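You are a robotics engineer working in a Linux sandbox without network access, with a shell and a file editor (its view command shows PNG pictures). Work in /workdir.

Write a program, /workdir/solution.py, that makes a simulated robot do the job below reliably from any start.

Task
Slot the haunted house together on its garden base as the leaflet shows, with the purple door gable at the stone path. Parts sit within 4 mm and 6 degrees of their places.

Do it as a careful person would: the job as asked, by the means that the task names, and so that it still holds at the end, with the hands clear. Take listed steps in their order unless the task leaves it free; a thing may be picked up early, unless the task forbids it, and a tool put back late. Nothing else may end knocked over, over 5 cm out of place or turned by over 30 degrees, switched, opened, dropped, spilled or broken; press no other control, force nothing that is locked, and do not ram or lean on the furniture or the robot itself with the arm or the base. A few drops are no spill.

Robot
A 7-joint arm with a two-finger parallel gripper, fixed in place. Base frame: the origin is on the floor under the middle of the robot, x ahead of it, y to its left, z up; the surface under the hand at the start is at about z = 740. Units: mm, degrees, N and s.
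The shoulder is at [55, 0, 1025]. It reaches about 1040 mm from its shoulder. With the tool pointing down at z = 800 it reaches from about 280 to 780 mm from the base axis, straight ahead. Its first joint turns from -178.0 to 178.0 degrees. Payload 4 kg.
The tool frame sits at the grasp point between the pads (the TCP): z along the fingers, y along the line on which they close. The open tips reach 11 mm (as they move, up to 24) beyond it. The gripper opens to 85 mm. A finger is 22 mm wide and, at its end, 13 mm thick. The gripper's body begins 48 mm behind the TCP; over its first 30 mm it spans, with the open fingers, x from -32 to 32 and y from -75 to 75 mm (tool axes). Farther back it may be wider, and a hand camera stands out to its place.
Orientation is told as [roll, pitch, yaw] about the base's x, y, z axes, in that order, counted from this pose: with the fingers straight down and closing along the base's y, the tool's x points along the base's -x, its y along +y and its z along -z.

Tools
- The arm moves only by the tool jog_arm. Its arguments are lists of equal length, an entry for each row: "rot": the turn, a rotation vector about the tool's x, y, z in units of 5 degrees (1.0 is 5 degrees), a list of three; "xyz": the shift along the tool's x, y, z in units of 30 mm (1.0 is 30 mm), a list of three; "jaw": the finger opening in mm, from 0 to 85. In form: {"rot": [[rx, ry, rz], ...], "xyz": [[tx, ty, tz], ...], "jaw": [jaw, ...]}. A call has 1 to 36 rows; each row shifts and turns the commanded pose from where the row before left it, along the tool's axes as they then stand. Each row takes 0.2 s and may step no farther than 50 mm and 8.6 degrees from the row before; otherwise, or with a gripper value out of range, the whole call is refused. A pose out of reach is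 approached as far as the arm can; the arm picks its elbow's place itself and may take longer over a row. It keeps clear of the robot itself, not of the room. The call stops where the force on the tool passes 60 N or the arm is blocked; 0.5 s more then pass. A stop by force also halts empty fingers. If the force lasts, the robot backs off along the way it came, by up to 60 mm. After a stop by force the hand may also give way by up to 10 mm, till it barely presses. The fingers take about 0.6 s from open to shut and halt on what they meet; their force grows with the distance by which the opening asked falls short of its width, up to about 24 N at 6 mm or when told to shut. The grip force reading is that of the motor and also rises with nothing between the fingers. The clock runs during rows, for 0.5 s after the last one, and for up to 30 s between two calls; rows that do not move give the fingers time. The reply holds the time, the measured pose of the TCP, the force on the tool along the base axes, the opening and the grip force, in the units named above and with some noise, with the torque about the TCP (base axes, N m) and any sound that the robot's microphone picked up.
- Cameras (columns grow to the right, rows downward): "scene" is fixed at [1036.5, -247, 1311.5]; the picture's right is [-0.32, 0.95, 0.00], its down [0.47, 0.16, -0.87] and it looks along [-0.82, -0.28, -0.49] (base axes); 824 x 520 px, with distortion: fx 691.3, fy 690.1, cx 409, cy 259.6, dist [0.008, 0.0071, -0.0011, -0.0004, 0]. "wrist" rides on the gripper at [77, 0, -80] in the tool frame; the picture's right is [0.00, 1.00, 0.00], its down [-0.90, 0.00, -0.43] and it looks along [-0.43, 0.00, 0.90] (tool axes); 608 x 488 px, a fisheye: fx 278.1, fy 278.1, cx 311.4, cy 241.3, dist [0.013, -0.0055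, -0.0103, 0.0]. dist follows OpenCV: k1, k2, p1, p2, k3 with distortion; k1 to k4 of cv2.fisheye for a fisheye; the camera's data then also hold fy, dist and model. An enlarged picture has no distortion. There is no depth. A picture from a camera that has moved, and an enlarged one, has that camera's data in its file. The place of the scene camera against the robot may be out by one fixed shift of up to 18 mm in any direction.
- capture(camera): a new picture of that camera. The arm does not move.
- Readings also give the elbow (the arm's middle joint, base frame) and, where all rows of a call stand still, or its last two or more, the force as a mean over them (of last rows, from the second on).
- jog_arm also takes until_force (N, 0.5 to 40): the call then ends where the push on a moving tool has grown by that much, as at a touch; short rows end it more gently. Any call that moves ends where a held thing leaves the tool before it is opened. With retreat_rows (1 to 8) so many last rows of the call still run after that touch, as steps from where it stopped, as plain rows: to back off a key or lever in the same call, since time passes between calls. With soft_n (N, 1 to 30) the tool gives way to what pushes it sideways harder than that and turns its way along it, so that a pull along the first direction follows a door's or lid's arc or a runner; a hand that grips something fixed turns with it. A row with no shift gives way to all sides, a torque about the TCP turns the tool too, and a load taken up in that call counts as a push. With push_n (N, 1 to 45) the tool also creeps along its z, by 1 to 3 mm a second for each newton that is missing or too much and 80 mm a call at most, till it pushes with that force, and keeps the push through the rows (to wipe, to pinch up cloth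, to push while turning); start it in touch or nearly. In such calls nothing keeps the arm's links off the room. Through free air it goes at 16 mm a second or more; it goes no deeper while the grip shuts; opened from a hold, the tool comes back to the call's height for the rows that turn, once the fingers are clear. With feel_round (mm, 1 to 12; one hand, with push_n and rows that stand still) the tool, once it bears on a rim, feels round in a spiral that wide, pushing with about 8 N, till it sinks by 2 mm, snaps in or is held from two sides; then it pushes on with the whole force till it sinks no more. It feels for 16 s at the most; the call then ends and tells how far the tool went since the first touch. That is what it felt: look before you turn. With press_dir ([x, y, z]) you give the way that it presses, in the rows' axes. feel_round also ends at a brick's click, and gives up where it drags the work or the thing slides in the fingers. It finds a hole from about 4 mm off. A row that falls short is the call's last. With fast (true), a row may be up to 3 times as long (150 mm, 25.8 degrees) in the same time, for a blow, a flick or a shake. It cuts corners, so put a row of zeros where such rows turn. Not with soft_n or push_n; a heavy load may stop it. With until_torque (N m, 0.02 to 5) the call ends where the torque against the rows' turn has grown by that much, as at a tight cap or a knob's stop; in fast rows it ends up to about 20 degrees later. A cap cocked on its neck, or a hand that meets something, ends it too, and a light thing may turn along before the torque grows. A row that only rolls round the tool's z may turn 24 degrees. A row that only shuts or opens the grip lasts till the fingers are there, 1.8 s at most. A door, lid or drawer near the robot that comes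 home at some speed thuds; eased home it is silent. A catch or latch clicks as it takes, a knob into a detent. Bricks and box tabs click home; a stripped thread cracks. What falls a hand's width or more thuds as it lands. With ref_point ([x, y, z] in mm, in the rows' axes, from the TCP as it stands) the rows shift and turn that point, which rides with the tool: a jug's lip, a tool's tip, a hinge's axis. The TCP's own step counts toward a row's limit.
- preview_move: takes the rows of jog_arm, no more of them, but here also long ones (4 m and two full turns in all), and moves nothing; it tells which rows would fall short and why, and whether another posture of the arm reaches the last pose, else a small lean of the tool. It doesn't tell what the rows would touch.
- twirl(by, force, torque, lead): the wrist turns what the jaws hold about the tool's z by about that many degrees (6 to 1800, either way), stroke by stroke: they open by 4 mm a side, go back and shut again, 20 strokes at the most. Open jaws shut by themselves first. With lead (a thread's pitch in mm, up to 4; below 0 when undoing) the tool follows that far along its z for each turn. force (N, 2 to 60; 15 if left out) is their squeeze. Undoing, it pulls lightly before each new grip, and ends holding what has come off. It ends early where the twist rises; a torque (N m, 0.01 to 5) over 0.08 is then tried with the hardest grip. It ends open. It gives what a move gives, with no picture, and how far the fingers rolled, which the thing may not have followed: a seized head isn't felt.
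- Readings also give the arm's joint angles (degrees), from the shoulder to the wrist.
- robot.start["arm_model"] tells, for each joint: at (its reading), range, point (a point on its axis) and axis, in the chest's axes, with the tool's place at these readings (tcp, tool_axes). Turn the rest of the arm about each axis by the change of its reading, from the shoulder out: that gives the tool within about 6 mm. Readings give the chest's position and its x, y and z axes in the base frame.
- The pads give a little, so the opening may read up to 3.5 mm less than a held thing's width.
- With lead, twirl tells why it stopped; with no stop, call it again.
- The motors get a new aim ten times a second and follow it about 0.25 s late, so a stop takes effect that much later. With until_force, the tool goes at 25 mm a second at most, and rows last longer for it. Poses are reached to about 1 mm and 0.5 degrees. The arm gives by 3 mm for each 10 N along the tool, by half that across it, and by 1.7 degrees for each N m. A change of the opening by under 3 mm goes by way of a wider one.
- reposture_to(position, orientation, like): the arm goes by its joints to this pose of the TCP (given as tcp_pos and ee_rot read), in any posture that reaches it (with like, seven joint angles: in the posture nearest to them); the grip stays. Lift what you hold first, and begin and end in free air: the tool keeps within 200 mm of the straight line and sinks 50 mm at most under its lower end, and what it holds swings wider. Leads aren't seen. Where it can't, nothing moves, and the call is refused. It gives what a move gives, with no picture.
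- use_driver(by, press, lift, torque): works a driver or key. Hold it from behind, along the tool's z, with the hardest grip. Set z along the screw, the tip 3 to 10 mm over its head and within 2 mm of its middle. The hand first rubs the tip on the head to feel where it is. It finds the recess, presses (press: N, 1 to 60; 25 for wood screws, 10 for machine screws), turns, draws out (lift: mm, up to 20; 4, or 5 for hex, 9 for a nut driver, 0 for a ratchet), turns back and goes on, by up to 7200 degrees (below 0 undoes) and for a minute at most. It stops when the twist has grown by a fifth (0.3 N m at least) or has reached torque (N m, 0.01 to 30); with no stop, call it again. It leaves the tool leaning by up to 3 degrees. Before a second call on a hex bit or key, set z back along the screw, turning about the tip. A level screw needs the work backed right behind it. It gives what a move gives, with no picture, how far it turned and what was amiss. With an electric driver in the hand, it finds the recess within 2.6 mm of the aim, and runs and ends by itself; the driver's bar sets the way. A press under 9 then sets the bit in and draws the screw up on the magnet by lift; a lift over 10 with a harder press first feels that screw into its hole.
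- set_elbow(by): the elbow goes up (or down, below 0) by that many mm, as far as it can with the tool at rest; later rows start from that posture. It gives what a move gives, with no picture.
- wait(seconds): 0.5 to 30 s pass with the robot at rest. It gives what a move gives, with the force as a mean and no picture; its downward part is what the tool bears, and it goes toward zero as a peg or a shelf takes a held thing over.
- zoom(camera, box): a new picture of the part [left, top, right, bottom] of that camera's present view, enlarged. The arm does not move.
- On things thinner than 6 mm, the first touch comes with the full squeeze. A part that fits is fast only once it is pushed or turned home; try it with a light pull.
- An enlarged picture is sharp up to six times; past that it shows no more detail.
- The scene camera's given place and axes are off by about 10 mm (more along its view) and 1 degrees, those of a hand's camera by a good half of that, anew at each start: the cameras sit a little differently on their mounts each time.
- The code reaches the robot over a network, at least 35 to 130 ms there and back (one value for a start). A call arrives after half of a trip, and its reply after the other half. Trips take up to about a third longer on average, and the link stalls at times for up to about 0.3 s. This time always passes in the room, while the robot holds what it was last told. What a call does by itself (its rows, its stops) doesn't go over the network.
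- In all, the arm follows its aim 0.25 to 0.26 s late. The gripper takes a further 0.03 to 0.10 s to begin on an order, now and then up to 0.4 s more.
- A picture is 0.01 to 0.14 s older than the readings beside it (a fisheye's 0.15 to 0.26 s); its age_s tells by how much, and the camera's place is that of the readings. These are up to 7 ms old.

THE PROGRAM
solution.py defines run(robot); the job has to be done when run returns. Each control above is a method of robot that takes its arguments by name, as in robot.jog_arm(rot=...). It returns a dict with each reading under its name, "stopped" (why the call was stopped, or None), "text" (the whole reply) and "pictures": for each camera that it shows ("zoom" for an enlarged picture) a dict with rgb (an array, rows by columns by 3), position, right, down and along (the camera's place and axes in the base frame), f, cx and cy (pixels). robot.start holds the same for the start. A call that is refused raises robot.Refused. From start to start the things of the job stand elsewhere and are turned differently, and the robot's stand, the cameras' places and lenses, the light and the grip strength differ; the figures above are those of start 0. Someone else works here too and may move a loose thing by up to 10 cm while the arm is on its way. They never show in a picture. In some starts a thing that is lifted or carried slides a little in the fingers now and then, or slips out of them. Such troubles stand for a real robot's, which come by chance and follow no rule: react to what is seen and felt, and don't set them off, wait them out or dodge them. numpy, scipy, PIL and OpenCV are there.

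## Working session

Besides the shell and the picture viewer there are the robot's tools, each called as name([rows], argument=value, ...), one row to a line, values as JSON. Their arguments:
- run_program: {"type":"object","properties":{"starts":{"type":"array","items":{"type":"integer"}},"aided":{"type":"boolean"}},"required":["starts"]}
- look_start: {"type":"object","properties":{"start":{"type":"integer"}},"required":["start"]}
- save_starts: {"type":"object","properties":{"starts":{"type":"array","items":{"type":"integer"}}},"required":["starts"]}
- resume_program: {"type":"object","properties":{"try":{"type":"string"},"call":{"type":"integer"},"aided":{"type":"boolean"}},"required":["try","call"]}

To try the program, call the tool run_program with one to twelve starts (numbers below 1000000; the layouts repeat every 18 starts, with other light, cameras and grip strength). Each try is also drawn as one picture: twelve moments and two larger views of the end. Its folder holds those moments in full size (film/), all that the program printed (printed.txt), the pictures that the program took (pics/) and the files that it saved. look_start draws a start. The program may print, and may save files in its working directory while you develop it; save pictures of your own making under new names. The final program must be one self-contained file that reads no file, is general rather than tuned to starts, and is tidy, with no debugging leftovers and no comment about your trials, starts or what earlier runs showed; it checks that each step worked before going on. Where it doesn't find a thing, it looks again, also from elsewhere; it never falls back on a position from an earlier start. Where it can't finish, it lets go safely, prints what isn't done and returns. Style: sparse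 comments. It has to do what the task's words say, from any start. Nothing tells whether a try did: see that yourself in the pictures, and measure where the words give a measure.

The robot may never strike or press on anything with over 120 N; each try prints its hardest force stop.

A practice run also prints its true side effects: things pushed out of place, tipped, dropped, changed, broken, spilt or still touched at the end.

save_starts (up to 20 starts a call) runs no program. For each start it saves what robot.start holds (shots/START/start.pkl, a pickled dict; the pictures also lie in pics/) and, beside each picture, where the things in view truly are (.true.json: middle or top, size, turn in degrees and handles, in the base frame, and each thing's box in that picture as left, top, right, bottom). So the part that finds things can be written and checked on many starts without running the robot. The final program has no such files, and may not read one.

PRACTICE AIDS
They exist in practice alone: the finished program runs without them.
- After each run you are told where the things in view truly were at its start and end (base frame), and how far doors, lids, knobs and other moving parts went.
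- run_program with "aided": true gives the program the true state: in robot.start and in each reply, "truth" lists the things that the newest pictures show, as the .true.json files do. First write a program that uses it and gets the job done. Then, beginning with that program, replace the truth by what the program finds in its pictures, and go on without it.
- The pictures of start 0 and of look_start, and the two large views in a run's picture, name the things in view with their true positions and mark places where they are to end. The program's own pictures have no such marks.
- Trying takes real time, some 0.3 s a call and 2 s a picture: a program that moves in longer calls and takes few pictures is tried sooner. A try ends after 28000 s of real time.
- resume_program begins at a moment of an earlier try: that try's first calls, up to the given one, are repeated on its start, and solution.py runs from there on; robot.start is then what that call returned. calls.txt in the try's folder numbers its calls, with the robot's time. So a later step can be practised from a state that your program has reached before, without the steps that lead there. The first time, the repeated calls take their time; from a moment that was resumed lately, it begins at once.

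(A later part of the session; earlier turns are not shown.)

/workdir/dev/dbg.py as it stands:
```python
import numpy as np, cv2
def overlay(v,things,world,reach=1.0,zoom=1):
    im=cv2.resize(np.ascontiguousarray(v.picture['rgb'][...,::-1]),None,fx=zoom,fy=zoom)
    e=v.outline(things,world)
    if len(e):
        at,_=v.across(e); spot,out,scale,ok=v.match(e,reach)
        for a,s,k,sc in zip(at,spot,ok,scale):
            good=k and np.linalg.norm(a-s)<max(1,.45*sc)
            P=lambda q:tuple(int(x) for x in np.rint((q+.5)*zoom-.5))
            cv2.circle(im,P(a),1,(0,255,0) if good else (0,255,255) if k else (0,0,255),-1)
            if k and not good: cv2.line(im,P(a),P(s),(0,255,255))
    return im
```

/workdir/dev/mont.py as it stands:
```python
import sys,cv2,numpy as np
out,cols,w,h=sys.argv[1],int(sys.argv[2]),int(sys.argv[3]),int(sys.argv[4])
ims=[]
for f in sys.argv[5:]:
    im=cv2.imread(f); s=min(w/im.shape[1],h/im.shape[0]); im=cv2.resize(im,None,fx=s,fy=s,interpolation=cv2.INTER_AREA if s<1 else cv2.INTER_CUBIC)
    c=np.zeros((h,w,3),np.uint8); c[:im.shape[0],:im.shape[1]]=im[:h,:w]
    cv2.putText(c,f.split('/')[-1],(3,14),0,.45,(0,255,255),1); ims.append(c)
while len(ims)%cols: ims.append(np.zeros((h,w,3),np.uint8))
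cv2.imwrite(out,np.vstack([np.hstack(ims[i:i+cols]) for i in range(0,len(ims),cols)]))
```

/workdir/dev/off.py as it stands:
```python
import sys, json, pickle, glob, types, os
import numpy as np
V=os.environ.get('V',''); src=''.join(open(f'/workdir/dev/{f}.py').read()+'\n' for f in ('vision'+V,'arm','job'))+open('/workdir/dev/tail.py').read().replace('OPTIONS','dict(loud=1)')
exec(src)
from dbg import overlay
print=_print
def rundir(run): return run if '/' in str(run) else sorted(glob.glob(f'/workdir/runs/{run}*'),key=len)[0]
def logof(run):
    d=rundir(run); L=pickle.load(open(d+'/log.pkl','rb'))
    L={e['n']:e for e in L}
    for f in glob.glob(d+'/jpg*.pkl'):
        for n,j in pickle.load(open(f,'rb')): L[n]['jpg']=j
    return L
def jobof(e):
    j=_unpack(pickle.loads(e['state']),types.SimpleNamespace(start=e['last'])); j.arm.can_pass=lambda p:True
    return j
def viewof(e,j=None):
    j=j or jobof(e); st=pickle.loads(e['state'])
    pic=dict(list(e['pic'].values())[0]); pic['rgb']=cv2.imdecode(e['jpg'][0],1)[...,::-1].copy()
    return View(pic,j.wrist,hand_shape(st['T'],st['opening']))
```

```bash
cd /workdir; awk '/DROP roof/{f=1} f' runs/032_start250/dbg.txt | cut -c1-230 | head -50; echo; awk '/DROP roof/{f=1} f' runs/032_start249/dbg.txt | cut -c1-200 | head -90; cat dev/show.py
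```

```text
[451 995s] DROP roof 1 0.44 [ 292. -630.  891.]
[453 997s] Setback: the roof slipped
[463 1012s] hunt roof 0.10+-0.08 0.12+-0.09 0.09+-0.12 0.10+-0.13 0.06+-0.14 0.05+-0.15 0.10+-0.15 0.05+-0.15 0.10+-0.08 0.08+-0.08 0.07+-0.08
[463 1012s] hunt roof 0.15+-0.09 0.16+-0.10 0.06+-0.15 0.09+-0.15 0.10+-0.15 0.06+-0.15 0.06+-0.16 0.10+-0.17
[463 1012s] hunt roof 0.08+-0.12 0.06+-0.15 0.10+-0.15 0.09+-0.16 0.09+-0.17 0.07+-0.17 0.07+-0.17 0.12+-0.18
[471 1054s] hunt roof 0.18+0.34 0.25+0.32 0.22+0.31 0.32+0.31 0.22+0.31 0.22+0.31 0.13+0.30 0.16+0.29 0.10+0.34 0.06+0.34 0.06+0.34
[471 1054s] hunt roof 0.20+0.32 0.26+0.31 0.23+0.31 0.15+0.29 0.14+0.28 0.58+0.27 0.23+0.27 0.13+0.26
[483 1096s] hunt roof 0.13+-0.12 0.09+-0.12 0.09+-0.12 0.11+-0.12 0.11+-0.12 0.07+-0.12 0.16+-0.13 0.06+-0.13 0.59+-0.12 0.00+-0.12 0.00+-0.12
[483 1096s] inspect roof 0.44 [ 226.9 -423.8  786.3] [[0.25, -0.82, 0.52], [0.16, -0.49, -0.85]]
[483 1096s]      truth: est-true [0.8 1.6 0.5] tilt est/true 148.8 148 
[495 1126s] hunt roof 0.10+-0.12 0.08+-0.12 0.11+-0.13 0.11+-0.13 0.11+-0.13 0.09+-0.13 0.12+-0.13 0.10+-0.13 0.59+-0.12 0.00+-0.12 0.00+-0.12
[495 1126s] inspect roof 0.45 [ 226.4 -424.   785.8] [[-0.24, 0.82, -0.52], [0.15, -0.5, -0.86]]
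[495 1126s]      truth: est-true [-0.3 -1.4  0.9] tilt est/true 148.8 148 
[503 1160s] hunt roof 0.11+0.24 0.10+0.23 0.17+0.22 0.18+0.22 0.12+0.22 0.12+0.22 0.10+0.22 0.13+0.22 0.58+0.24 0.10+0.24 0.07+0.24
[515 1186s] hunt roof 0.13+-0.12 0.10+-0.12 0.10+-0.13 0.10+-0.13 0.13+-0.13 0.07+-0.13 0.11+-0.13 0.16+-0.13 0.59+-0.12 0.00+-0.12 0.00+-0.12
[515 1186s] inspect roof 0.46 [ 226.8 -423.6  786.1] [[-0.25, 0.82, -0.52], [0.16, -0.49, -0.86]]
[515 1186s]      truth: est-true [-0.7 -1.4  0.5] tilt est/true 148.8 148 
[515 1186s] DROP gave up roof
[515 1186s] Setback: the roof was not found again
[515 1186s] plan ghost cost 14 stage 1>0 on base way 0 4 at [ 1. 43.] tilt 8 8 stretch 629 620 twist 25 93
[517 1209s]   relocate rack 0.81 [1.07 0.2  0.   0.   0.   0.05]
[519 1214s]   relocate rack 0.85 [-0.23  0.09  0.    0.    0.    0.01]
[520 1216s]   at grip False [ 0.08 -0.63 -0.79  0.06 -0.1   0.28] [-0.5, 0.7, -0.2]
[521 1218s]   grip 3.9 25.1 [0.4, -0.2, 1.0]
[522 1218s]   hold 0.59 3 [0.35 0.59 0.56] [ 0.29 -0.22  0.01 -0.07  0.14  0.07]
[522 1218s]      truth: est-true [-0.5  0.3 -0.3] tilt est/true 0.2 0 
[524 1220s]   hold 0.78 25 [0.35 0.45 0.44 0.78 0.47 0.35 0.26 0.2  0.18 0.21 0.17 0.19 0.09 0.51 0.51 0.68] [ 0.01  0.25 -0.33  0.11 -0.01 -0.04]
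[524 1220s]      truth: est-true [ 0.7 -0.1 -1.1] tilt est/true 0.2 0 
[526 1227s]   relocate base 0.89 [ 0.26 -0.69  0.    0.    0.    0.07]
[528 1234s]   relocate base 0.83 [ 0.07  0.1   0.    0.    0.   -0.08]
[529 1234s]   hold 0.54 25 [0.35 0.4  0.39 0.54 0.34 0.35 0.15 0.18 0.09 0.1  0.12 0.13 0.12 0.41 0.37 0.38] [-0.01  0.17  0.47  0.04 -0.13 -0.06]
[529 1234s]      truth: est-true [ 0.1  0.1 -0.9] tilt est/true 0.4 0 
[532 1240s]   entry [ 0.38 -0.1  15.65] [-0.02  0.1  -0.15]
[533 1244s]   down True [0.36 0.21 0.05] [-0.6, 0.1, 1.0]
[534 1244s]   relocate base 0.84 [ 0.   -0.06  0.    0.    0.   -0.04]
[535 1244s]   hold 0.62 25 [0.35 0.45 0.62 0.62 0.42 0.37 0.27 0.28 0.21 0.13 0.14 0.13 0.24 0.5  0.5  0.55] [-0.07  0.06  0.38 -0.11  0.07 -0.01]
[535 1244s]      truth: est-true [-0.5  0.2  0.1] tilt est/true 0.2 0 
[535 1244s]   seated True [0.25 0.27 0.43]
[539 1253s]   relocate base 0.89 [-0.09 -0.05  0.    0.    0.   -0.01]
[540 1253s]   check 0.94 [0.32 0.34 0.1  0.03 0.06 0.08]
[540 1253s] plan tree cost 9 stage 1>0 on base way 0 4 at [ 0. 62.] tilt 0 0 stretch 621 696 twist -89 -87
[542 1262s]   relocate rack 0.88 [ 1.12 -0.01  0.    0.    0.    0.1 ]
[544 1264s]   relocate rack 0.88 [ 0.36 -0.04  0.    0.    0.   -0.06]
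[547 1270s]   at grip False [-0.34 -0.03  0.56 -0.2   0.2   0.02] [-0.5, -0.1, 0.0]
[548 1271s]   grip 3.8 25.8 [-0.4, -1.3, -0.7]
[549 1271s]   hold 0.58 3 [0.35 0.58 0.53] [ 0.21 -0.04  0.02  0.08  0.03 -0.01]
[549 1271s]      truth: est-true [-0.3 -0.3 -0.1] tilt est/true 0.3 0 
[551 1274s]   hold 0.64 33 [0.35 0.33 0.34 0.64 0.2  0.27 0.19 0.17 0.11 0.14 0.24 0.22 0.15 0.07 0.05 0.07] [ 0.38 -0.07  0.67  0.01 -0.24  0.02]
[551 1274s]      truth: est-true [-0.   0.1  0.3] tilt est/true 0.4 0 
[553 1280s]   relocate base 0.91 [0.28 0.3  0.   0.   0.   0.06]

[499 1102s] DROP roof 1 0.74 [ 275. -633.  893.]
[501 1104s] Setback: the roof slipped
[511 1118s] hunt roof 0.39+0.26 0.20+0.23 0.14+0.22 0.11+0.22 0.11+0.21 0.09+0.20 0.13+0.20 0.16+0.19 0.08+0.26 0.06+0.26 0.06+0.26
[511 1118s] hunt roof 0.12+0.22 0.13+0.20 0.09+0.17 0.09+0.13 0.09+0.12 0.09+0.10 0.09+0.10 0.11+0.10
[511 1118s] hunt roof 0.09+0.11 0.10+0.10 0.11+0.09 0.08+0.09 0.18+0.09 0.08+0.08 0.06+0.06 0.07+0.06
[523 1158s] hunt roof 0.70+0.11 0.73+0.10 0.24+0.09 0.19+0.04 0.22+0.03 0.14+0.02 0.22+0.02 0.11+0.01 0.73+0.11 0.09+0.11 0.09+0.11
[523 1158s] inspect roof 0.58 [ 360.1 -449.3  778.3] [[0.01, 0.94, -0.34], [-0.8, -0.2, -0.57]]
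[523 1158s]      truth: est-true [-0.2  0.3  0.2] tilt est/true 124.7 125 
[523 1158s] drag roof 180 0 press 2 [-21. -21.   0.] [ 69.  64. -39.   0.   0. -45.]
[526 1201s]   touch [ 0.  -1.7 -1.2]
[527 1209s]   dragged [-24.4 -26.1  -1.1] [1.1, 2.3, 2.5]
[538 1224s] hunt roof 0.34+0.16 0.62+0.16 0.14+0.07 0.19+0.06 0.19+0.05 0.15+0.05 0.19+0.04 0.09+0.04 0.16+0.16 0.13+0.16 0.12+0.16 0.12+0.16 0.13+0.16
[550 1253s] inspect roof 0.63 [ 348.7 -457.4  779.2] [[-0.1, -0.86, 0.51], [-0.77, -0.26, -0.58]]
[550 1253s]      truth: est-true [-0.1 -0.3  0.6] tilt est/true 125.5 125 
[550 1253s] drag roof 179 5 press 2 [-21. -21.   0.] [ 59.  55. -40.   0.   0. -45.]
[553 1273s]   touch [-1.  -0.2 -1.1]
[554 1281s]   dragged [-26.2 -25.5  -0.9] [0.7, 1.2, 2.5]
[565 1297s] hunt roof 0.27+0.16 0.26+0.15 0.39+0.14 0.53+0.12 0.14+0.08 0.22+0.06 0.10+0.06 0.22+0.05 0.11+0.16 0.11+0.16 0.16+0.16 0.16+0.16 0.11+0.16
[565 1297s] hunt roof 0.14+0.08 0.22+0.06 0.19+0.04 0.24+0.01 0.14+0.01 0.14+0.01 0.08+-0.01 0.14+-0.01
[565 1297s] hunt roof 0.14+0.01 0.15+-0.01 0.16+-0.01 0.13+-0.01 0.15+-0.01 0.13+-0.02 0.09+-0.02 0.30+-0.03
[577 1336s] hunt roof 0.25+0.06 0.27+0.05 0.58+0.03 0.70+0.03 0.15+-0.04 0.17+-0.05 0.18+-0.05 0.12+-0.07 0.71+0.06 0.10+0.06 0.11+0.06 0.11+0.06 0.10+0.06
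[577 1336s] inspect roof 0.55 [ 356.7 -495.   779.4] [[0.34, -0.79, 0.51], [-0.54, -0.61, -0.58]]
[577 1336s]      truth: est-true [-0.2 -0.   0.7] tilt est/true 125.6 125 
[577 1336s] drag roof 153 44 press 2 [-21. -21.   0.] [ 74.  74. -40.   0.   0. -45.]
[580 1378s]   touch [ 0.6 -0.  -1.2]
[581 1385s]   dragged [-25.2 -25.3  -1.1] [-0.3, 0.7, 2.0]
[592 1401s] hunt roof 0.26+0.15 0.70+0.14 0.67+0.12 0.17+0.08 0.18+0.07 0.49+0.06 0.22+0.06 0.21+0.05 0.73+0.15 0.09+0.15 0.09+0.15 0.09+0.15 0.09+0.15
[604 1431s] hunt roof 0.32+0.10 0.69+0.08 0.38+0.07 0.73+0.06 0.17+0.01 0.13+0.00 0.13+-0.01 0.09+-0.03 0.73+0.10 0.09+0.10 0.09+0.10 0.09+0.10 0.09+0.10
[604 1431s] inspect roof 0.59 [ 337.9 -512.   779.6] [[0.45, -0.76, 0.47], [-0.49, -0.65, -0.58]]
[604 1431s]      truth: est-true [-0.1  0.2  0.4] tilt est/true 125.6 125 
[604 1431s] drag roof 159 59 press 2 [-10. -17.   0.] [ 53.  91. -40.   0.   0. -30.]
[607 1470s]   touch [ 0.2  0.6 -1.2]
[608 1476s]   dragged [-12.6 -21.6  -1. ] [1.8, 0.6, 2.6]
[619 1493s] hunt roof 0.71+0.22 0.72+0.22 0.58+0.16 0.24+0.15 0.12+0.07 0.20+0.06 0.16+0.05 0.17+0.05 0.23+0.22 0.14+0.22 0.14+0.22 0.14+0.22 0.14+0.22
[631 1520s] inspect roof 0.65 [ 328.9 -531.   772.7] [[0.38, -0.92, -0.0], [-0.81, -0.33, -0.49]]
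[631 1520s]      truth: est-true [-1.1  0.3 -0.1] tilt est/true 119.2 119 
[631 1520s] drag roof 65 -260 press 2 [-28.  28.   0.] [  63.  -53.  -29.  -28.  -12. -133.]
[634 1540s]   touch [ 0.2 -0.9 -1. ]
[636 1550s]   dragged [-33.5  32.5  -0.9] [1.2, -0.7, 2.3]
[647 1568s] hunt roof 0.73+0.30 0.74+0.26 0.65+0.26 0.26+0.17 0.21+0.13 0.11+0.13 0.18+0.12 0.23+0.11 0.32+0.30 0.14+0.30 0.14+0.30 0.14+0.30 0.14+0.30
[659 1595s] inspect roof 0.73 [ 305.1 -512.8  772. ] [[0.51, -0.86, -0.0], [-0.75, -0.44, -0.49]]
[659 1595s]      truth: est-true [-0.4  0.2  0. ] tilt est/true 119.1 119 
[659 1595s] drag roof 81 -254 press 2 [-14.  14.   0.] [  60.  -50.  -26.  -42.  -17. -130.]
[662 1615s]   touch [-1.9  0.5 -0.9]
[663 1621s]   dragged [-19.2  18.5  -1. ] [0.4, -0.6, 1.7]
[674 1639s] hunt roof 0.73+0.26 0.51+0.22 0.19+0.17 0.22+0.14 0.18+0.13 0.28+0.10 0.13+0.09 0.16+0.09 0.73+0.26 0.10+0.26 0.11+0.26 0.11+0.26 0.10+0.26
[686 1665s] inspect roof 0.77 [ 290.2 -505.   771.6] [[0.55, -0.84, -0.0], [-0.73, -0.47, -0.49]]
[686 1665s]      truth: est-true [ 0.2 -0.4 -0.2] tilt est/true 119.2 119 
[686 1665s] DROP gave up roof
[686 1665s] Setback: debug cap
[686 1665s] plan ghost cost 10 stage 1>0 on base way 0 4 at [ 0. 43.] tilt 0 0 stretch 621 612 twist -112 -97
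[688 1672s]   relocate rack 0.90 [ 0.24 -0.78  0.    0.    0.   -0.  ]
[690 1676s]   relocate rack 0.86 [-0.1   0.22  0.    0.    0.   -0.  ]
[695 1683s]   at grip False [-0.25  0.42  0.34  0.2   0.2  -0.31] [0.1, 0.7, -0.5]
[696 1684s]   grip 4.3 17.9 [-0.2, 0.0, -0.6]
[697 1684s]   hold 0.65 3 [0.35 0.65 0.63] [ 0.29  0.39  0.03  0.11 -0.1  -0.21]
[697 1684s]      truth: est-true [ 0.3 -0.7  0.1] tilt est/true 0.1 0 
[699 1686s]   hold 0.73 25 [0.35 0.36 0.34 0.73 0.45 0.45 0.22 0.17 0.16 0.1  0.07 0.15 0.14 0.22 0.29 0.51] [-0.07  0.07  0.62  0.06 -0.   -0.06]
[699 1686s]      truth: est-true [ 0.  -0.   0.6] tilt est/true 0.2 0 
[701 1692s]   relocate base 0.81 [-0.05  0.07  0.    0.    0.   -0.06]
[703 1699s]   relocate base 0.79 [0.4  0.09 0.   0.   0.   0.01]
[704 1699s]   hold 0.76 25 [0.35 0.38 0.35 0.76 0.35 0.31 0.19 0.17 0.16 0.19 0.19 0.16 0.16 0.36 0.4  0.7 ] [ 0.04  0.03  0.16 -0.09 -0.06  0.03]
[704 1699s]      truth: est-true [-0.5 -0.8  0.7] tilt est/true 0.3 0 
[707 1704s]   entry [ 0.56  0.26 13.32] [-0.07 -0.24  0.25]
[708 1707s]   down True [ 0.71 -0.36  0.72] [0.6, -1.1, 0.6]
[709 1707s]   relocate base 0.84 [ 0.7  -0.43  0.    0.    0.    0.2 ]
[710 1707s]   hold 0.78 25 [0.35 0.38 0.36 0.78 0.48 0.48 0.24 0.22 0.09 0.02 0.07 0.05 0.07 0.33 0.33 0.72] [ 0.09  0.1  -0.33 -0.02  0.02  0.01]
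[710 1707s]      truth: est-true [ 0.2 -0.4  0.5] tilt est/true 0.2 0 
[710 1707s]   seated True [-0.22 -0.22  0.39]
[714 1714s]   relocate base 0.85 [ 0.36  0.38  0.    0.    0.   -0.07]
[715 1714s]   check 0.83 [-0.59 -0.12  0.29  0.07  0.05  0.34]
[715 1714s] plan tree cost 9 stage 1>0 on base way 0 4 at [ 0. 62.] tilt 0 0 stretch 565 691 twist 88 84
[717 1722s]   relocate rack 0.89 [ 0.51 -0.24  0.    0.    0.   -0.08]
[719 1724s]   relocate rack 0.89 [-0.39  0.73  0.    0.    0.   -0.02]
[723 1731s]   at grip False [-0.27 -0.75  0.04  0.    0.   -0.03] [-0.7, -1.0, 0.1]
[724 1732s]   grip 3.8 17.5 [0.0, 0.5, -0.6]
[725 1732s]   hold 0.40 5 [0.35 0.4  0.33 0.06 0.1 ] [ 0.87  0.28  0.04 -0.12  0.22 -0.1 ]
[725 1732s]      truth: est-true [0.2 0.3 0.3] tilt est/true 0.3 0 
[727 1734s]   hold 0.44 65 [ 0.35  0.13  0.29  0.44  0.24  0.13  0.12  0.1   0.06 -0.    0.05  0.1   0.06  0.01  0.06 -0.09] [ 0.06 -0.01 -0.31  0.13 -0.07 -0.04]
[727 1734s]      truth: est-true [ 0.2  0.9 -0.3] tilt est/true 0.2 0 
[729 1742s]   relocate base 0.89 [-0.4   0.45  0.    0.    0.    0.04]
[731 1749s]   relocate base 0.86 [ 0.01  0.14  0.    0.    0.   -0.01]
[732 1749s]   hold 0.39 65 [ 0.35  0.08  0.23  0.36  0.17  0.17  0.18  0.11  0.09  0.11  0.09  0.11  0.08  0.05  0.04 -0.02] [-1.49 -0.22  3.03 -0.11 -0.73  0.17]
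[732 1749s]      truth: est-true [-0.8 -0.4  2.2] tilt est/true 0.8 0 <<<<<
[736 1759s]   entry [-0.23 -0.77 13.19] [-0.2  -0.08  0.05]
[737 1762s]   down True [0.06 0.44 2.79] [-0.2, -0.2, 0.5]
[738 1762s]   relocate base 0.85 [-0.11  0.12  0.    0.    0.    0.05]
[739 1762s]   hold 0.35 65 [ 0.35  0.18  0.24  0.33  0.24  0.12  0.15  0.12 -0.01  0.04  0.05  0.08  0.05 -0.04 -0.1  -0.06] [ 0.22  0.13 -1.7  -0.09  0.11 -0.03]
[739 1762s]      truth: est-true [-0.9 -0.2  1.4] tilt est/true 0.2 1 
[739 1762s]   seated True [0.27 0.29 1.09]
"""show.py run n n ... [run n ...]: pictures with the model as believed just after each"""
import sys; sys.path.insert(0,'/workdir/dev')
from off import *
ims=[]
for a in sys.argv[1:]:
    if not a.isdigit(): L=logof(a); continue
    n=max(k for k in L if k<=int(a) and L[k]["pic"]); v=viewof(L[n]); j=jobof(L[n+1] if n+1 in L else L[n]); j.arm.now=L[n]['last']
    im=overlay(v,j.world,j.world,1.5)
    f=f'/tmp/o{len(ims)}_{n}.png'; cv2.imwrite(f,im); ims.append(f)
os.system(f'python3 /workdir/dev/mont.py /workdir/dev/m.png {min(3,len(ims))} 608 608 '+' '.join(ims))
```

View /workdir/runs/032_start250/film.png

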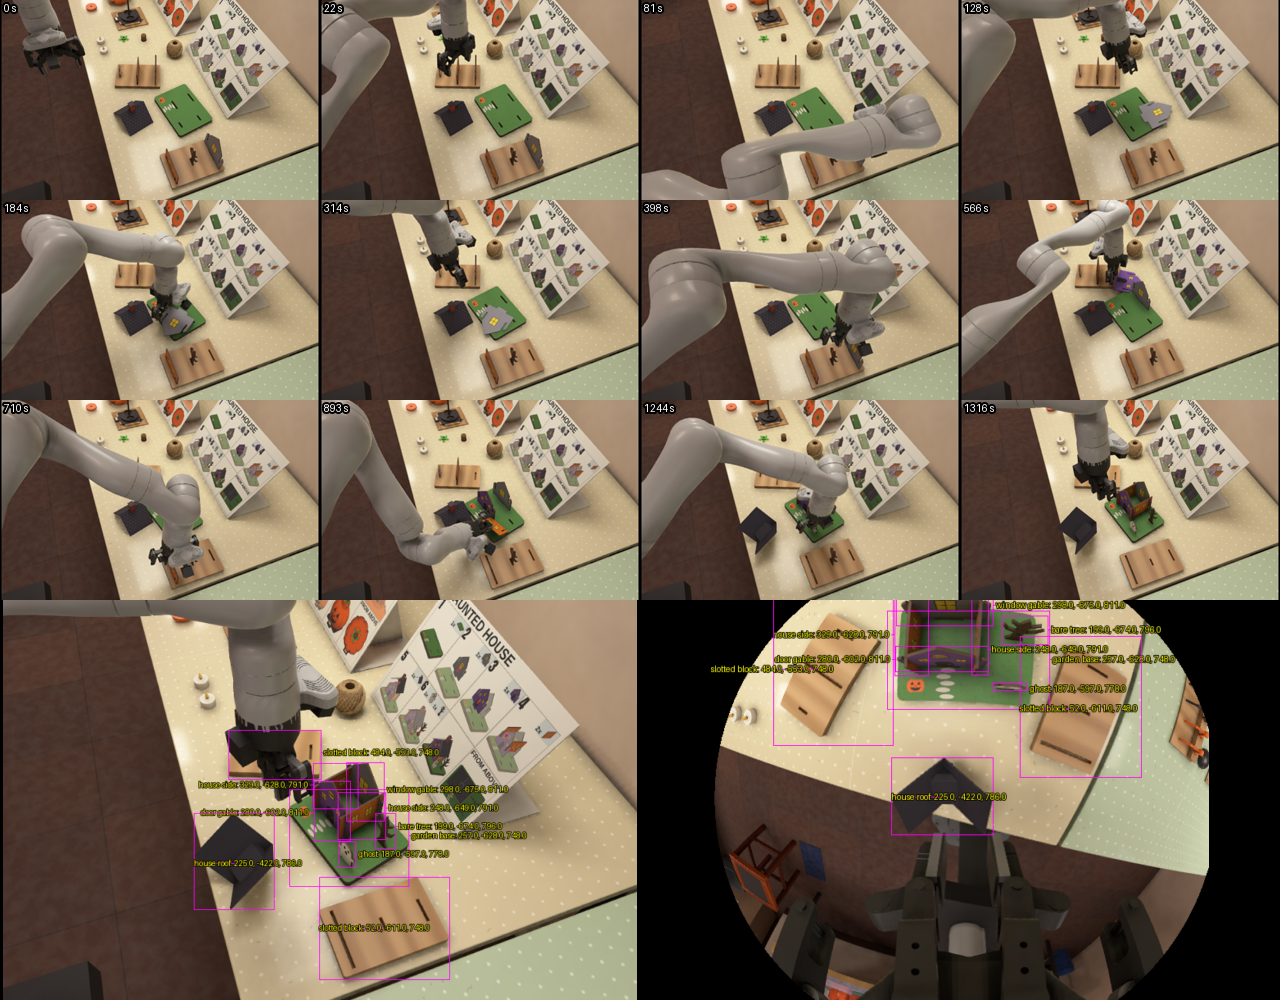

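```bash
cd /workdir; cat dev/off.py; cat dev/t32.py; OMP_NUM_THREADS=1 python3 dev/show.py 032_start249 523 631 686 032_start250 478 480 483 >/dev/null 2>&1; ls -la dev/m.png
```

```text
import sys, json, pickle, glob, types, os
import numpy as np
V=os.environ.get('V',''); src=''.join(open(f'/workdir/dev/{f}.py').read()+'\n' for f in ('vision'+V,'arm','job'))+open('/workdir/dev/tail.py').read().replace('OPTIONS','dict(loud=1)')
exec(src)
from dbg import overlay
print=_print
def rundir(run): return run if '/' in str(run) else sorted(glob.glob(f'/workdir/runs/{run}*'),key=len)[0]
def logof(run):
    d=rundir(run); L=pickle.load(open(d+'/log.pkl','rb'))
    L={e['n']:e for e in L}
    for f in glob.glob(d+'/jpg*.pkl'):
        for n,j in pickle.load(open(f,'rb')): L[n]['jpg']=j
    return L
def jobof(e):
    j=_unpack(pickle.loads(e['state']),types.SimpleNamespace(start=e['last'])); j.arm.can_pass=lambda p:True
    return j
def viewof(e,j=None):
    j=j or jobof(e); st=pickle.loads(e['state'])
    pic=dict(list(e['pic'].values())[0]); pic['rgb']=cv2.imdecode(e['jpg'][0],1)[...,::-1].copy()
    return View(pic,j.wrist,hand_shape(st['T'],st['opening']))
import sys,time,re; sys.path.insert(0,'/workdir/dev')
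from off import *
kind=sys.argv[1]
for run in sys.argv[2:]:
    L=logof(run); txt=open(rundir(run)+'/dbg.txt').read().split('\n')
    j0=jobof(L[40]); clearing=[q for q in j0.parts if q.kind=='roof'][0].T[:2,3]
    for line in txt:
        if f'drag {kind}' in line:
            n=int(line[1:].split()[0]); j=jobof(L[n+1]); j.clearing=clearing
            p=[q for q in j.parts if q.kind==kind and q.stage==LOOSE][0]; p.misses=0; t=time.time(); ms=j.moves(p)
            print(run,n,p.hinge[:3,3].round(),p.T[:3,2].round(2),len(ms),round(time.time()-t,1),end=' ')
            if ms:
                c,g,pl=ms[0]; take=p.T@g.tool; give=pl.stand.T@pl.local@g.tool
                print('cost',round(c),'way',g.way,'tilt',round(tilt_of(take)),round(tilt_of(give)),'stretch',round(j.arm.stretch(take)),round(j.arm.stretch(give)),'twist',round(j.arm.twist(take)),round(j.arm.twist(give)),'slope',round(np.degrees(np.arccos(pl.local[2,2]))))
            else:
                t=time.time(); o=sorted(j.drags(p),key=COST); print('drags',len(o),round(time.time()-t,1),[(round(c),pr,s[:2].round().tolist(),round(tilt_of(T)),round(carry(T,(0,0,25))[2]-j.table)) for c,T,pr,s in o[:3]])
-rw-r--r-- 1 agent agent 1909741 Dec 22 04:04 dev/m.png
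```

```bash
cd /workdir; sed -n 1,330p dev/vision.py
```

```text
"""Slots the haunted house together on its garden base."""
from collections import namedtuple
from functools import cache
from itertools import dropwhile, product
from operator import itemgetter

import cv2
import numpy as np
from scipy.ndimage import gaussian_filter, map_coordinates
from scipy.spatial.transform import Rotation


# ---------------------------------------------------------------- poses

def pose(at=(0, 0, 0), turn=(0, 0, 0)):
    T = np.eye(4)
    T[:3, :3] = Rotation.from_rotvec(turn, degrees=True).as_matrix()
    T[:3, 3] = at
    return T


def flat(x, y, z, yaw=0):
    return pose((x, y, z), (0, 0, yaw))


def carry(T, points):
    return np.asarray(points, float) @ T[:3, :3].T + T[:3, 3]


def inv(T):
    return np.linalg.inv(T)


def turn_of(T):
    return Rotation.from_matrix(T[:3, :3]).as_rotvec(degrees=True)


def vector_of(T):
    return np.r_[T[:3, 3], turn_of(T)]


def alike(a, b):
    change = vector_of(inv(a) @ b)
    return norm(change[:3]) < 6 and norm(change[3:]) < 4


def bearing(v):
    return np.degrees(np.arctan2(v[1], v[0]))


def raised(T, height):
    return pose((0, 0, height)) @ T


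def wrap(angle):
    return (angle + 180) % 360 - 180


def norm(v):
    return np.linalg.norm(v, axis=-1)


# ---------------------------------------------------------------- the kit

def tint(rgb):
    """Log colour as two chroma values and a brightness."""
    r, g, b = np.moveaxis(np.log(np.asarray(rgb, np.float32) + 10), -1, 0)
    return np.stack([r - g, b - g, (r + g + b) / 3], -1)


# Two values: as the colour looks on a plate that stands, and on one that lies.
PALETTE = dict(green=[(85, 125, 70)], wood=[(190, 135, 88)], pumpkin=[(225, 100, 45)], stone=[(200, 188, 170)],
               rim=[(38, 32, 22), (76, 62, 50)], slate=[(52, 48, 52)], cap=[(72, 66, 70)], brick=[(115, 45, 30)],
               grey=[(54, 55, 46), (115, 115, 117)], purple=[(48, 33, 52), (100, 73, 131)],
               orange=[(88, 46, 14), (183, 107, 47)], white=[(110, 98, 76), (196, 198, 183)],
               bark=[(41, 28, 15), (82, 65, 52)], yellow=[(118, 103, 30), (200, 190, 75)],
               black=[(25, 22, 16), (43, 41, 40)])
COLOUR = {name: i for i, name in enumerate(PALETTE)}
SHEEN = 45
TINTS = tint([(shades[0], shades[-1], np.add(shades[-1], SHEEN)) for shades in PALETTE.values()])
SPREAD = np.array([0.13, 0.18, 0.45], np.float32)
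UPRIGHT = pose(turn=(90, 0, 0))


def mirrored(half):
    return np.array(half + [(-x, y) for x, y in half[::-1] if x], float)


def rounded(a, b, r):
    return np.array([((a - r) * sx + r * np.cos(t), (b - r) * sy + r * np.sin(t))
                     for k, (sx, sy) in enumerate([(1, 1), (-1, 1), (-1, -1), (1, -1)])
                     for t in np.radians(90 * k + np.arange(4) * 30)])


def oblong(x0, x1, y0, y1):
    return np.array([(x0, y0), (x1, y0), (x1, y1), (x0, y1)], float)


def within(outline, points):
    a, b = outline, np.roll(outline, -1, 0)
    x, y = points[:, :1], points[:, 1:2]
    rise = np.where(b[:, 1] == a[:, 1], 1e-9, b[:, 1] - a[:, 1])
    cut = ((a[:, 1] > y) != (b[:, 1] > y)) & (x < a[:, 0] + (y - a[:, 1]) * (b[:, 0] - a[:, 0]) / rise)
    return cut.sum(1) % 2 == 1


def grid(outline, step, inset=4):
    low, high = outline.min(0), outline.max(0)
    xs, ys = (np.linspace(a + inset, b - inset, int((b - a) / step) + 1) for a, b in zip(low, high))
    points = np.array([(x, y) for x in xs for y in ys])
    return points[within(outline, points)]


class Prism:
    """An anticlockwise outline drawn out from low to high along the z of its frame."""

    def __init__(self, outline, low, high, face=None, rim=None, frame=np.eye(4), holes=(), step=3.0):
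        self.outline, self.low, self.high, self.face, self.rim, self.frame = outline, low, high, face, rim, frame
        rows, up = [], np.array([0, 0, 1.0])
        for loop in [outline] + [hole[::-1] for hole in holes]:
            sides = np.roll(loop, -1, 0) - loop
            headings = np.array([bearing(side) for side in sides])
            bends = abs(wrap(headings - np.roll(headings, 1)))
            for a, b, *ends in zip(loop, loop + sides, bends, np.roll(bends, -1)):
                length = norm(b - a)
                along = np.r_[(b - a) / length, 0]
                out = np.cross(along, up)
                n = int(round(length / step)) if length > 2 else 0
                for k in range(n):
                    for z, sign in ((low, -1), (high, 1)):
                        p = np.r_[a + (b - a) * (k + 0.5) / n, z]
                        if face:
                            rows.append([*p, *along, *-out, *up * sign, COLOUR[face], 8])
                        if rim:
                            rows.append([*p, *along, *-up * sign, *out, COLOUR[rim], high - low])
                n = max(3, int((high - low) / step)) if rim else 0
                for k in range(n):
                    for end, sign, bend in zip((a, b), (1, -1), ends):
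                        p = np.r_[end, low + (high - low) * (k + 1) / (n + 1)]
                        if bend > 32:
                            rows.append([*p, *up, *along * sign, *out, COLOUR[rim], length])
        # A row: point, tangent, way into its surface, that surface's normal, colour and breadth.
        self.edges = placed(frame, np.array(rows, float).reshape(-1, 14))

    def skin(self):
        rim = np.vstack([np.linspace(a, b, int(norm(b - a) / 3) + 2) for a, b in zip(self.outline, np.roll(self.outline, -1, 0))])
        layers = [(grid(self.outline, 3, 1), z) for z in (self.low, self.high)]
        layers += [(rim, z) for z in np.linspace(self.low, self.high, int((self.high - self.low) / 4.1) + 2)]
        return carry(self.frame, np.vstack([np.c_[points, np.full(len(points), z)] for points, z in layers]))

    def tiles(self, size):
        """Rows of point, normal times area, and colour that cover the coloured surfaces."""
        rows, depth, loop = [], self.high - self.low, np.vstack([self.outline, self.outline[:1]])
        if self.face:
            points = grid(self.outline, size, min(size / 3, 5))
            area = cv2.contourArea(self.outline.astype(np.float32)) / len(points)
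            rows += [(*p, z, 0, 0, sign * area, COLOUR[self.face]) for p in points
                     for z, sign in ((self.low, -1), (self.high, 1))]
        if self.rim:
            way = np.r_[0, np.cumsum(norm(np.diff(loop, axis=0)))]
            stops, n = np.linspace(0, way[-1], 2 * max(int(way[-1] / size), 8) + 1), int(depth / size) + 1
            ring = np.c_[np.interp(stops, way, loop[:, 0]), np.interp(stops, way, loop[:, 1])]
            rows += [(*p, self.low + depth * (k + 0.5) / n, dy, -dx, 0, COLOUR[self.rim])
                     for p, (dx, dy) in zip(ring[1::2], np.diff(ring[::2], axis=0) * depth / n) for k in range(n)]
        rows = np.array(rows)
        return np.c_[carry(self.frame, rows[:, :3]), rows[:, 3:6] @ self.frame[:3, :3].T, rows[:, 6]]

    def hides(self, T, points, eye):
        back = inv(T @ self.frame)
        p = carry(back, points)
        ray = carry(back, eye) - p
        rise = np.where(abs(ray[:, 2]) < 1e-6, 1e-6, ray[:, 2])
        t = np.sort(np.c_[self.low - p[:, 2], self.high - p[:, 2]] / rise[:, None], 1).clip(0, 1)
        some = np.flatnonzero(t[:, 1] > t[:, 0])
        start = p[some, :2] + t[some, :1] * ray[some, :2]
        span = ((t[some, 1:] - t[some, :1]) * ray[some, :2])[:, None]
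        side = np.roll(self.outline, -1, 0) - self.outline
        gap = self.outline - start[:, None]
        det = span[..., 0] * side[:, 1] - span[..., 1] * side[:, 0] + 1e-12
        u = (gap[..., 0] * side[:, 1] - gap[..., 1] * side[:, 0]) / det
        v = (gap[..., 0] * span[..., 1] - gap[..., 1] * span[..., 0]) / det
        hidden = np.zeros(len(p), bool)
        hidden[some] = ((u > 0) & (u < 1) & (v > 0) & (v < 1)).any(1) | within(self.outline, start)
        return hidden


def placed(T, edges):
    moved = edges.copy()
    moved[:, :12] = (edges[:, :12].reshape(-1, 4, 3) @ T[:3, :3].T).reshape(-1, 12)
    moved[:, :3] += T[:3, 3]
    return moved


def plate(half, colour):
    return [Prism(mirrored(half), -2, 2, colour, 'rim', UPRIGHT, step=2.5)]


def tab(w):
    return [(w - 2.1, -11.5), (w, -9.2), (w, 0)]


GABLE = tab(20) + [(55, 0), (55, 62), (47, 70.7), (44.3, 66), (44.3, 35), (39.7, 35), (39.7, 75.7), (37.5, 81.1), (0, 122)]
SIDE = [(33, 0), (35.6, 6), (35.6, 35.4), (40.4, 35.4), (40.4, 6), (43, 0), (51, 0), (51, 70)]
GHOST = tab(11) + [(17, 0), (15.7, 21.7), (22, 28), (23, 33), (20, 34), (15.2, 31.6), (14.2, 44.2), (12.6, 48.2),
                   (10, 51.6), (5.5, 54.5), (0, 55.6)]
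TREE = tab(11) + [(14, 0), (7, 12.2), (6.6, 35.5), (20, 47), (26, 64), (24, 65), (17, 51.1), (6.5, 44), (6.2, 60),
                  (18, 77), (17, 81), (6.1, 68.3), (6, 76), (0, 92)]
ROOF = [(0, 66.1), (60.6, 0), (62.8, 2.1), (0, 70.5), (-62.8, 2.1), (-60.6, 0)]
SLOTS = {'window gable': (-28, 56, 20), 'door gable': (-28, -20, 20), 'ghost': (60, -48, 11), 'tree': (68, 30, 11)}
# What is printed on the plates: colour, middle and half size.
PRINTS = {'window gable': [('yellow', 0, 55, 12, 16)],
          'door gable': [('yellow', -23, 55, 7, 9), ('yellow', 23, 55, 7, 9), ('yellow', 0, 83, 9, 9), ('black', 0, 21, 12, 21)],
          'side': [('yellow', -16, 40, 9, 12), ('yellow', 16, 40, 9, 12)],
          'ghost': [('black', -5.5, 41, 3, 4), ('black', 5.5, 41, 3, 4), ('black', 0, 31, 3, 4)]}
THICK, PLAY = 16.0, 0.8

SHAPES = {
    'base': [Prism(rounded(100, 75, 10), -THICK, 0, 'green',
                   holes=[oblong(x - w - 1.5, x + w + 1.5, y - 3.4, y + 3.4) for x, y, w in SLOTS.values()])],
    'rack': [Prism(rounded(61, 95, 6), -THICK, 0, 'wood', step=4)],
    'window gable': plate(GABLE, 'grey'),
    'door gable': plate(GABLE, 'purple'),
    'side': plate(SIDE, 'orange'),
    'ghost': plate(GHOST, 'white'),
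    'tree': plate(TREE, 'bark'),
    'roof': [Prism(np.array(ROOF), -52, 52, None, 'slate', UPRIGHT),
             Prism(oblong(-9, 9, -9, 9), 61, 94.8, None, 'brick'),
             Prism(oblong(-10, 10, -10, 10), 94.8, 97.3, 'cap')],
}


class Thing:
    """A body whose pose is kept relative to whatever it stands in."""

    def __init__(self, kind, local, parent=None):
        self.kind, self.local, self.parent = kind, local, parent
        self.prisms = SHAPES[kind]
        self.corners = np.vstack([carry(p.frame, np.c_[p.outline, np.full(len(p.outline), z)])
                                  for p in self.prisms for z in (p.low, p.high)])
        self.middle = (self.corners.min(0) + self.corners.max(0)) / 2
        self.skin = np.vstack([prism.skin() for prism in self.prisms])

    @property
    def T(self):
        return self.parent.T @ self.local if self.parent else self.local

    @property
    def hinge(self):
        """A level frame in the middle of the thing."""
        return pose(carry(self.T, self.middle))

    def put(self, T, parent):
        self.local, self.parent = (inv(parent.T) @ T if parent else T), parent


class Relief:
    """The height of the highest thing over each spot of the table."""

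    def __init__(self, things, centre, floor):
        self.corner, self.map = centre[:2] - 700, np.full((700, 700), floor, np.float32)
        for thing in things:
            points = carry(thing.T, thing.skin)
            np.maximum.at(self.map, self.cells(points), points[:, 2])
        self.map = cv2.dilate(self.map, np.ones((3, 3)))

    def cells(self, points):
        return tuple(np.moveaxis(((points[..., :2] - self.corner) / 2).astype(int).clip(0, 699), -1, 0))

    def gaps(self, points):
        return points[..., 2] - self.map[self.cells(points)]


def tip_of(opening):
    return 25 - 13 * (opening / 85) ** 2


def hand_shape(tool, opening):
    """The fingers and the palm as blocks that hide things."""
    gap, tip = opening / 2, tip_of(opening)
    blocks = [Prism(oblong(-34, 34, -75, 75), -120, -46)]
    for near, far, x, z in ((0.2, 9, 12.5, tip), (5, 19, 15, tip - 3), (4, 42, 21, tip - 24)):
        blocks += [Prism(oblong(-x, x, gap + near, gap + far), -50, z),
                   Prism(oblong(-x, x, -gap - far, -gap - near), -50, z)]
    return [(block, tool) for block in blocks]


@cache
def hand_points(opening):
    """Points that fill the fingers, knuckles, palm, camera and wrist, in the tool's frame."""
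    gap, tip, span = opening / 2, tip_of(opening), min(opening / 2 + 46, 75)
    boxes = [((-11, 11), (gap, gap + 12), (-20, tip)), ((-11, 11), (-gap - 12, -gap), (-20, tip)),
             ((-20, 20), (-span, span), (-60, -20)), ((-29, 29), (-40, 40), (-80, -48)),
             ((35, 95), (-45, 45), (-95, -70)), ((-45, 45), (-30, 30), (-250, -100))]
    return np.vstack([np.stack(np.meshgrid(*(np.linspace(a, b, 2 + int((b - a) / 8)) for a, b in box)), -1).reshape(-1, 3)
                      for box in boxes])


# ---------------------------------------------------------------- seeing

class Camera:
    def __init__(self):
        self.mount = np.eye(4)
        self.cast = np.zeros(3, np.float32)


class View:
    def __init__(self, picture, camera, blockers=()):
        self.picture, self.camera, self.blockers = picture, camera, list(blockers)
        self.rgb = picture['rgb'].astype(np.float32)
        self.size = np.array(self.rgb.shape[1::-1])
        self.given = np.eye(4)
        axes = np.stack([picture['right'], picture['down'], picture['along']], 1)
        self.given[:3, :3] = Rotation.from_matrix(axes).as_matrix()
        self.given[:3, 3] = picture['position']

    @property
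    def T(self):
        return self.given @ self.camera.mount

    def project(self, points, T=None):
        pic = self.picture
        q = carry(inv(self.T if T is None else T), points)
        xy = q[..., :2] / np.maximum(q[..., 2:], 1e-3)
        r2 = (xy ** 2).sum(-1, keepdims=True) + 1e-12
        if pic.get('model') == 'fisheye':
            a = np.arctan(np.sqrt(r2))
            xy = xy * a * (1 + sum(k * a ** (2 * i + 2) for i, k in enumerate(pic['dist']))) / np.sqrt(r2)
            xy = np.where(a > 1.1, 99, xy)
        elif 'dist' in pic:
            k1, k2 = pic['dist'][:2]
```

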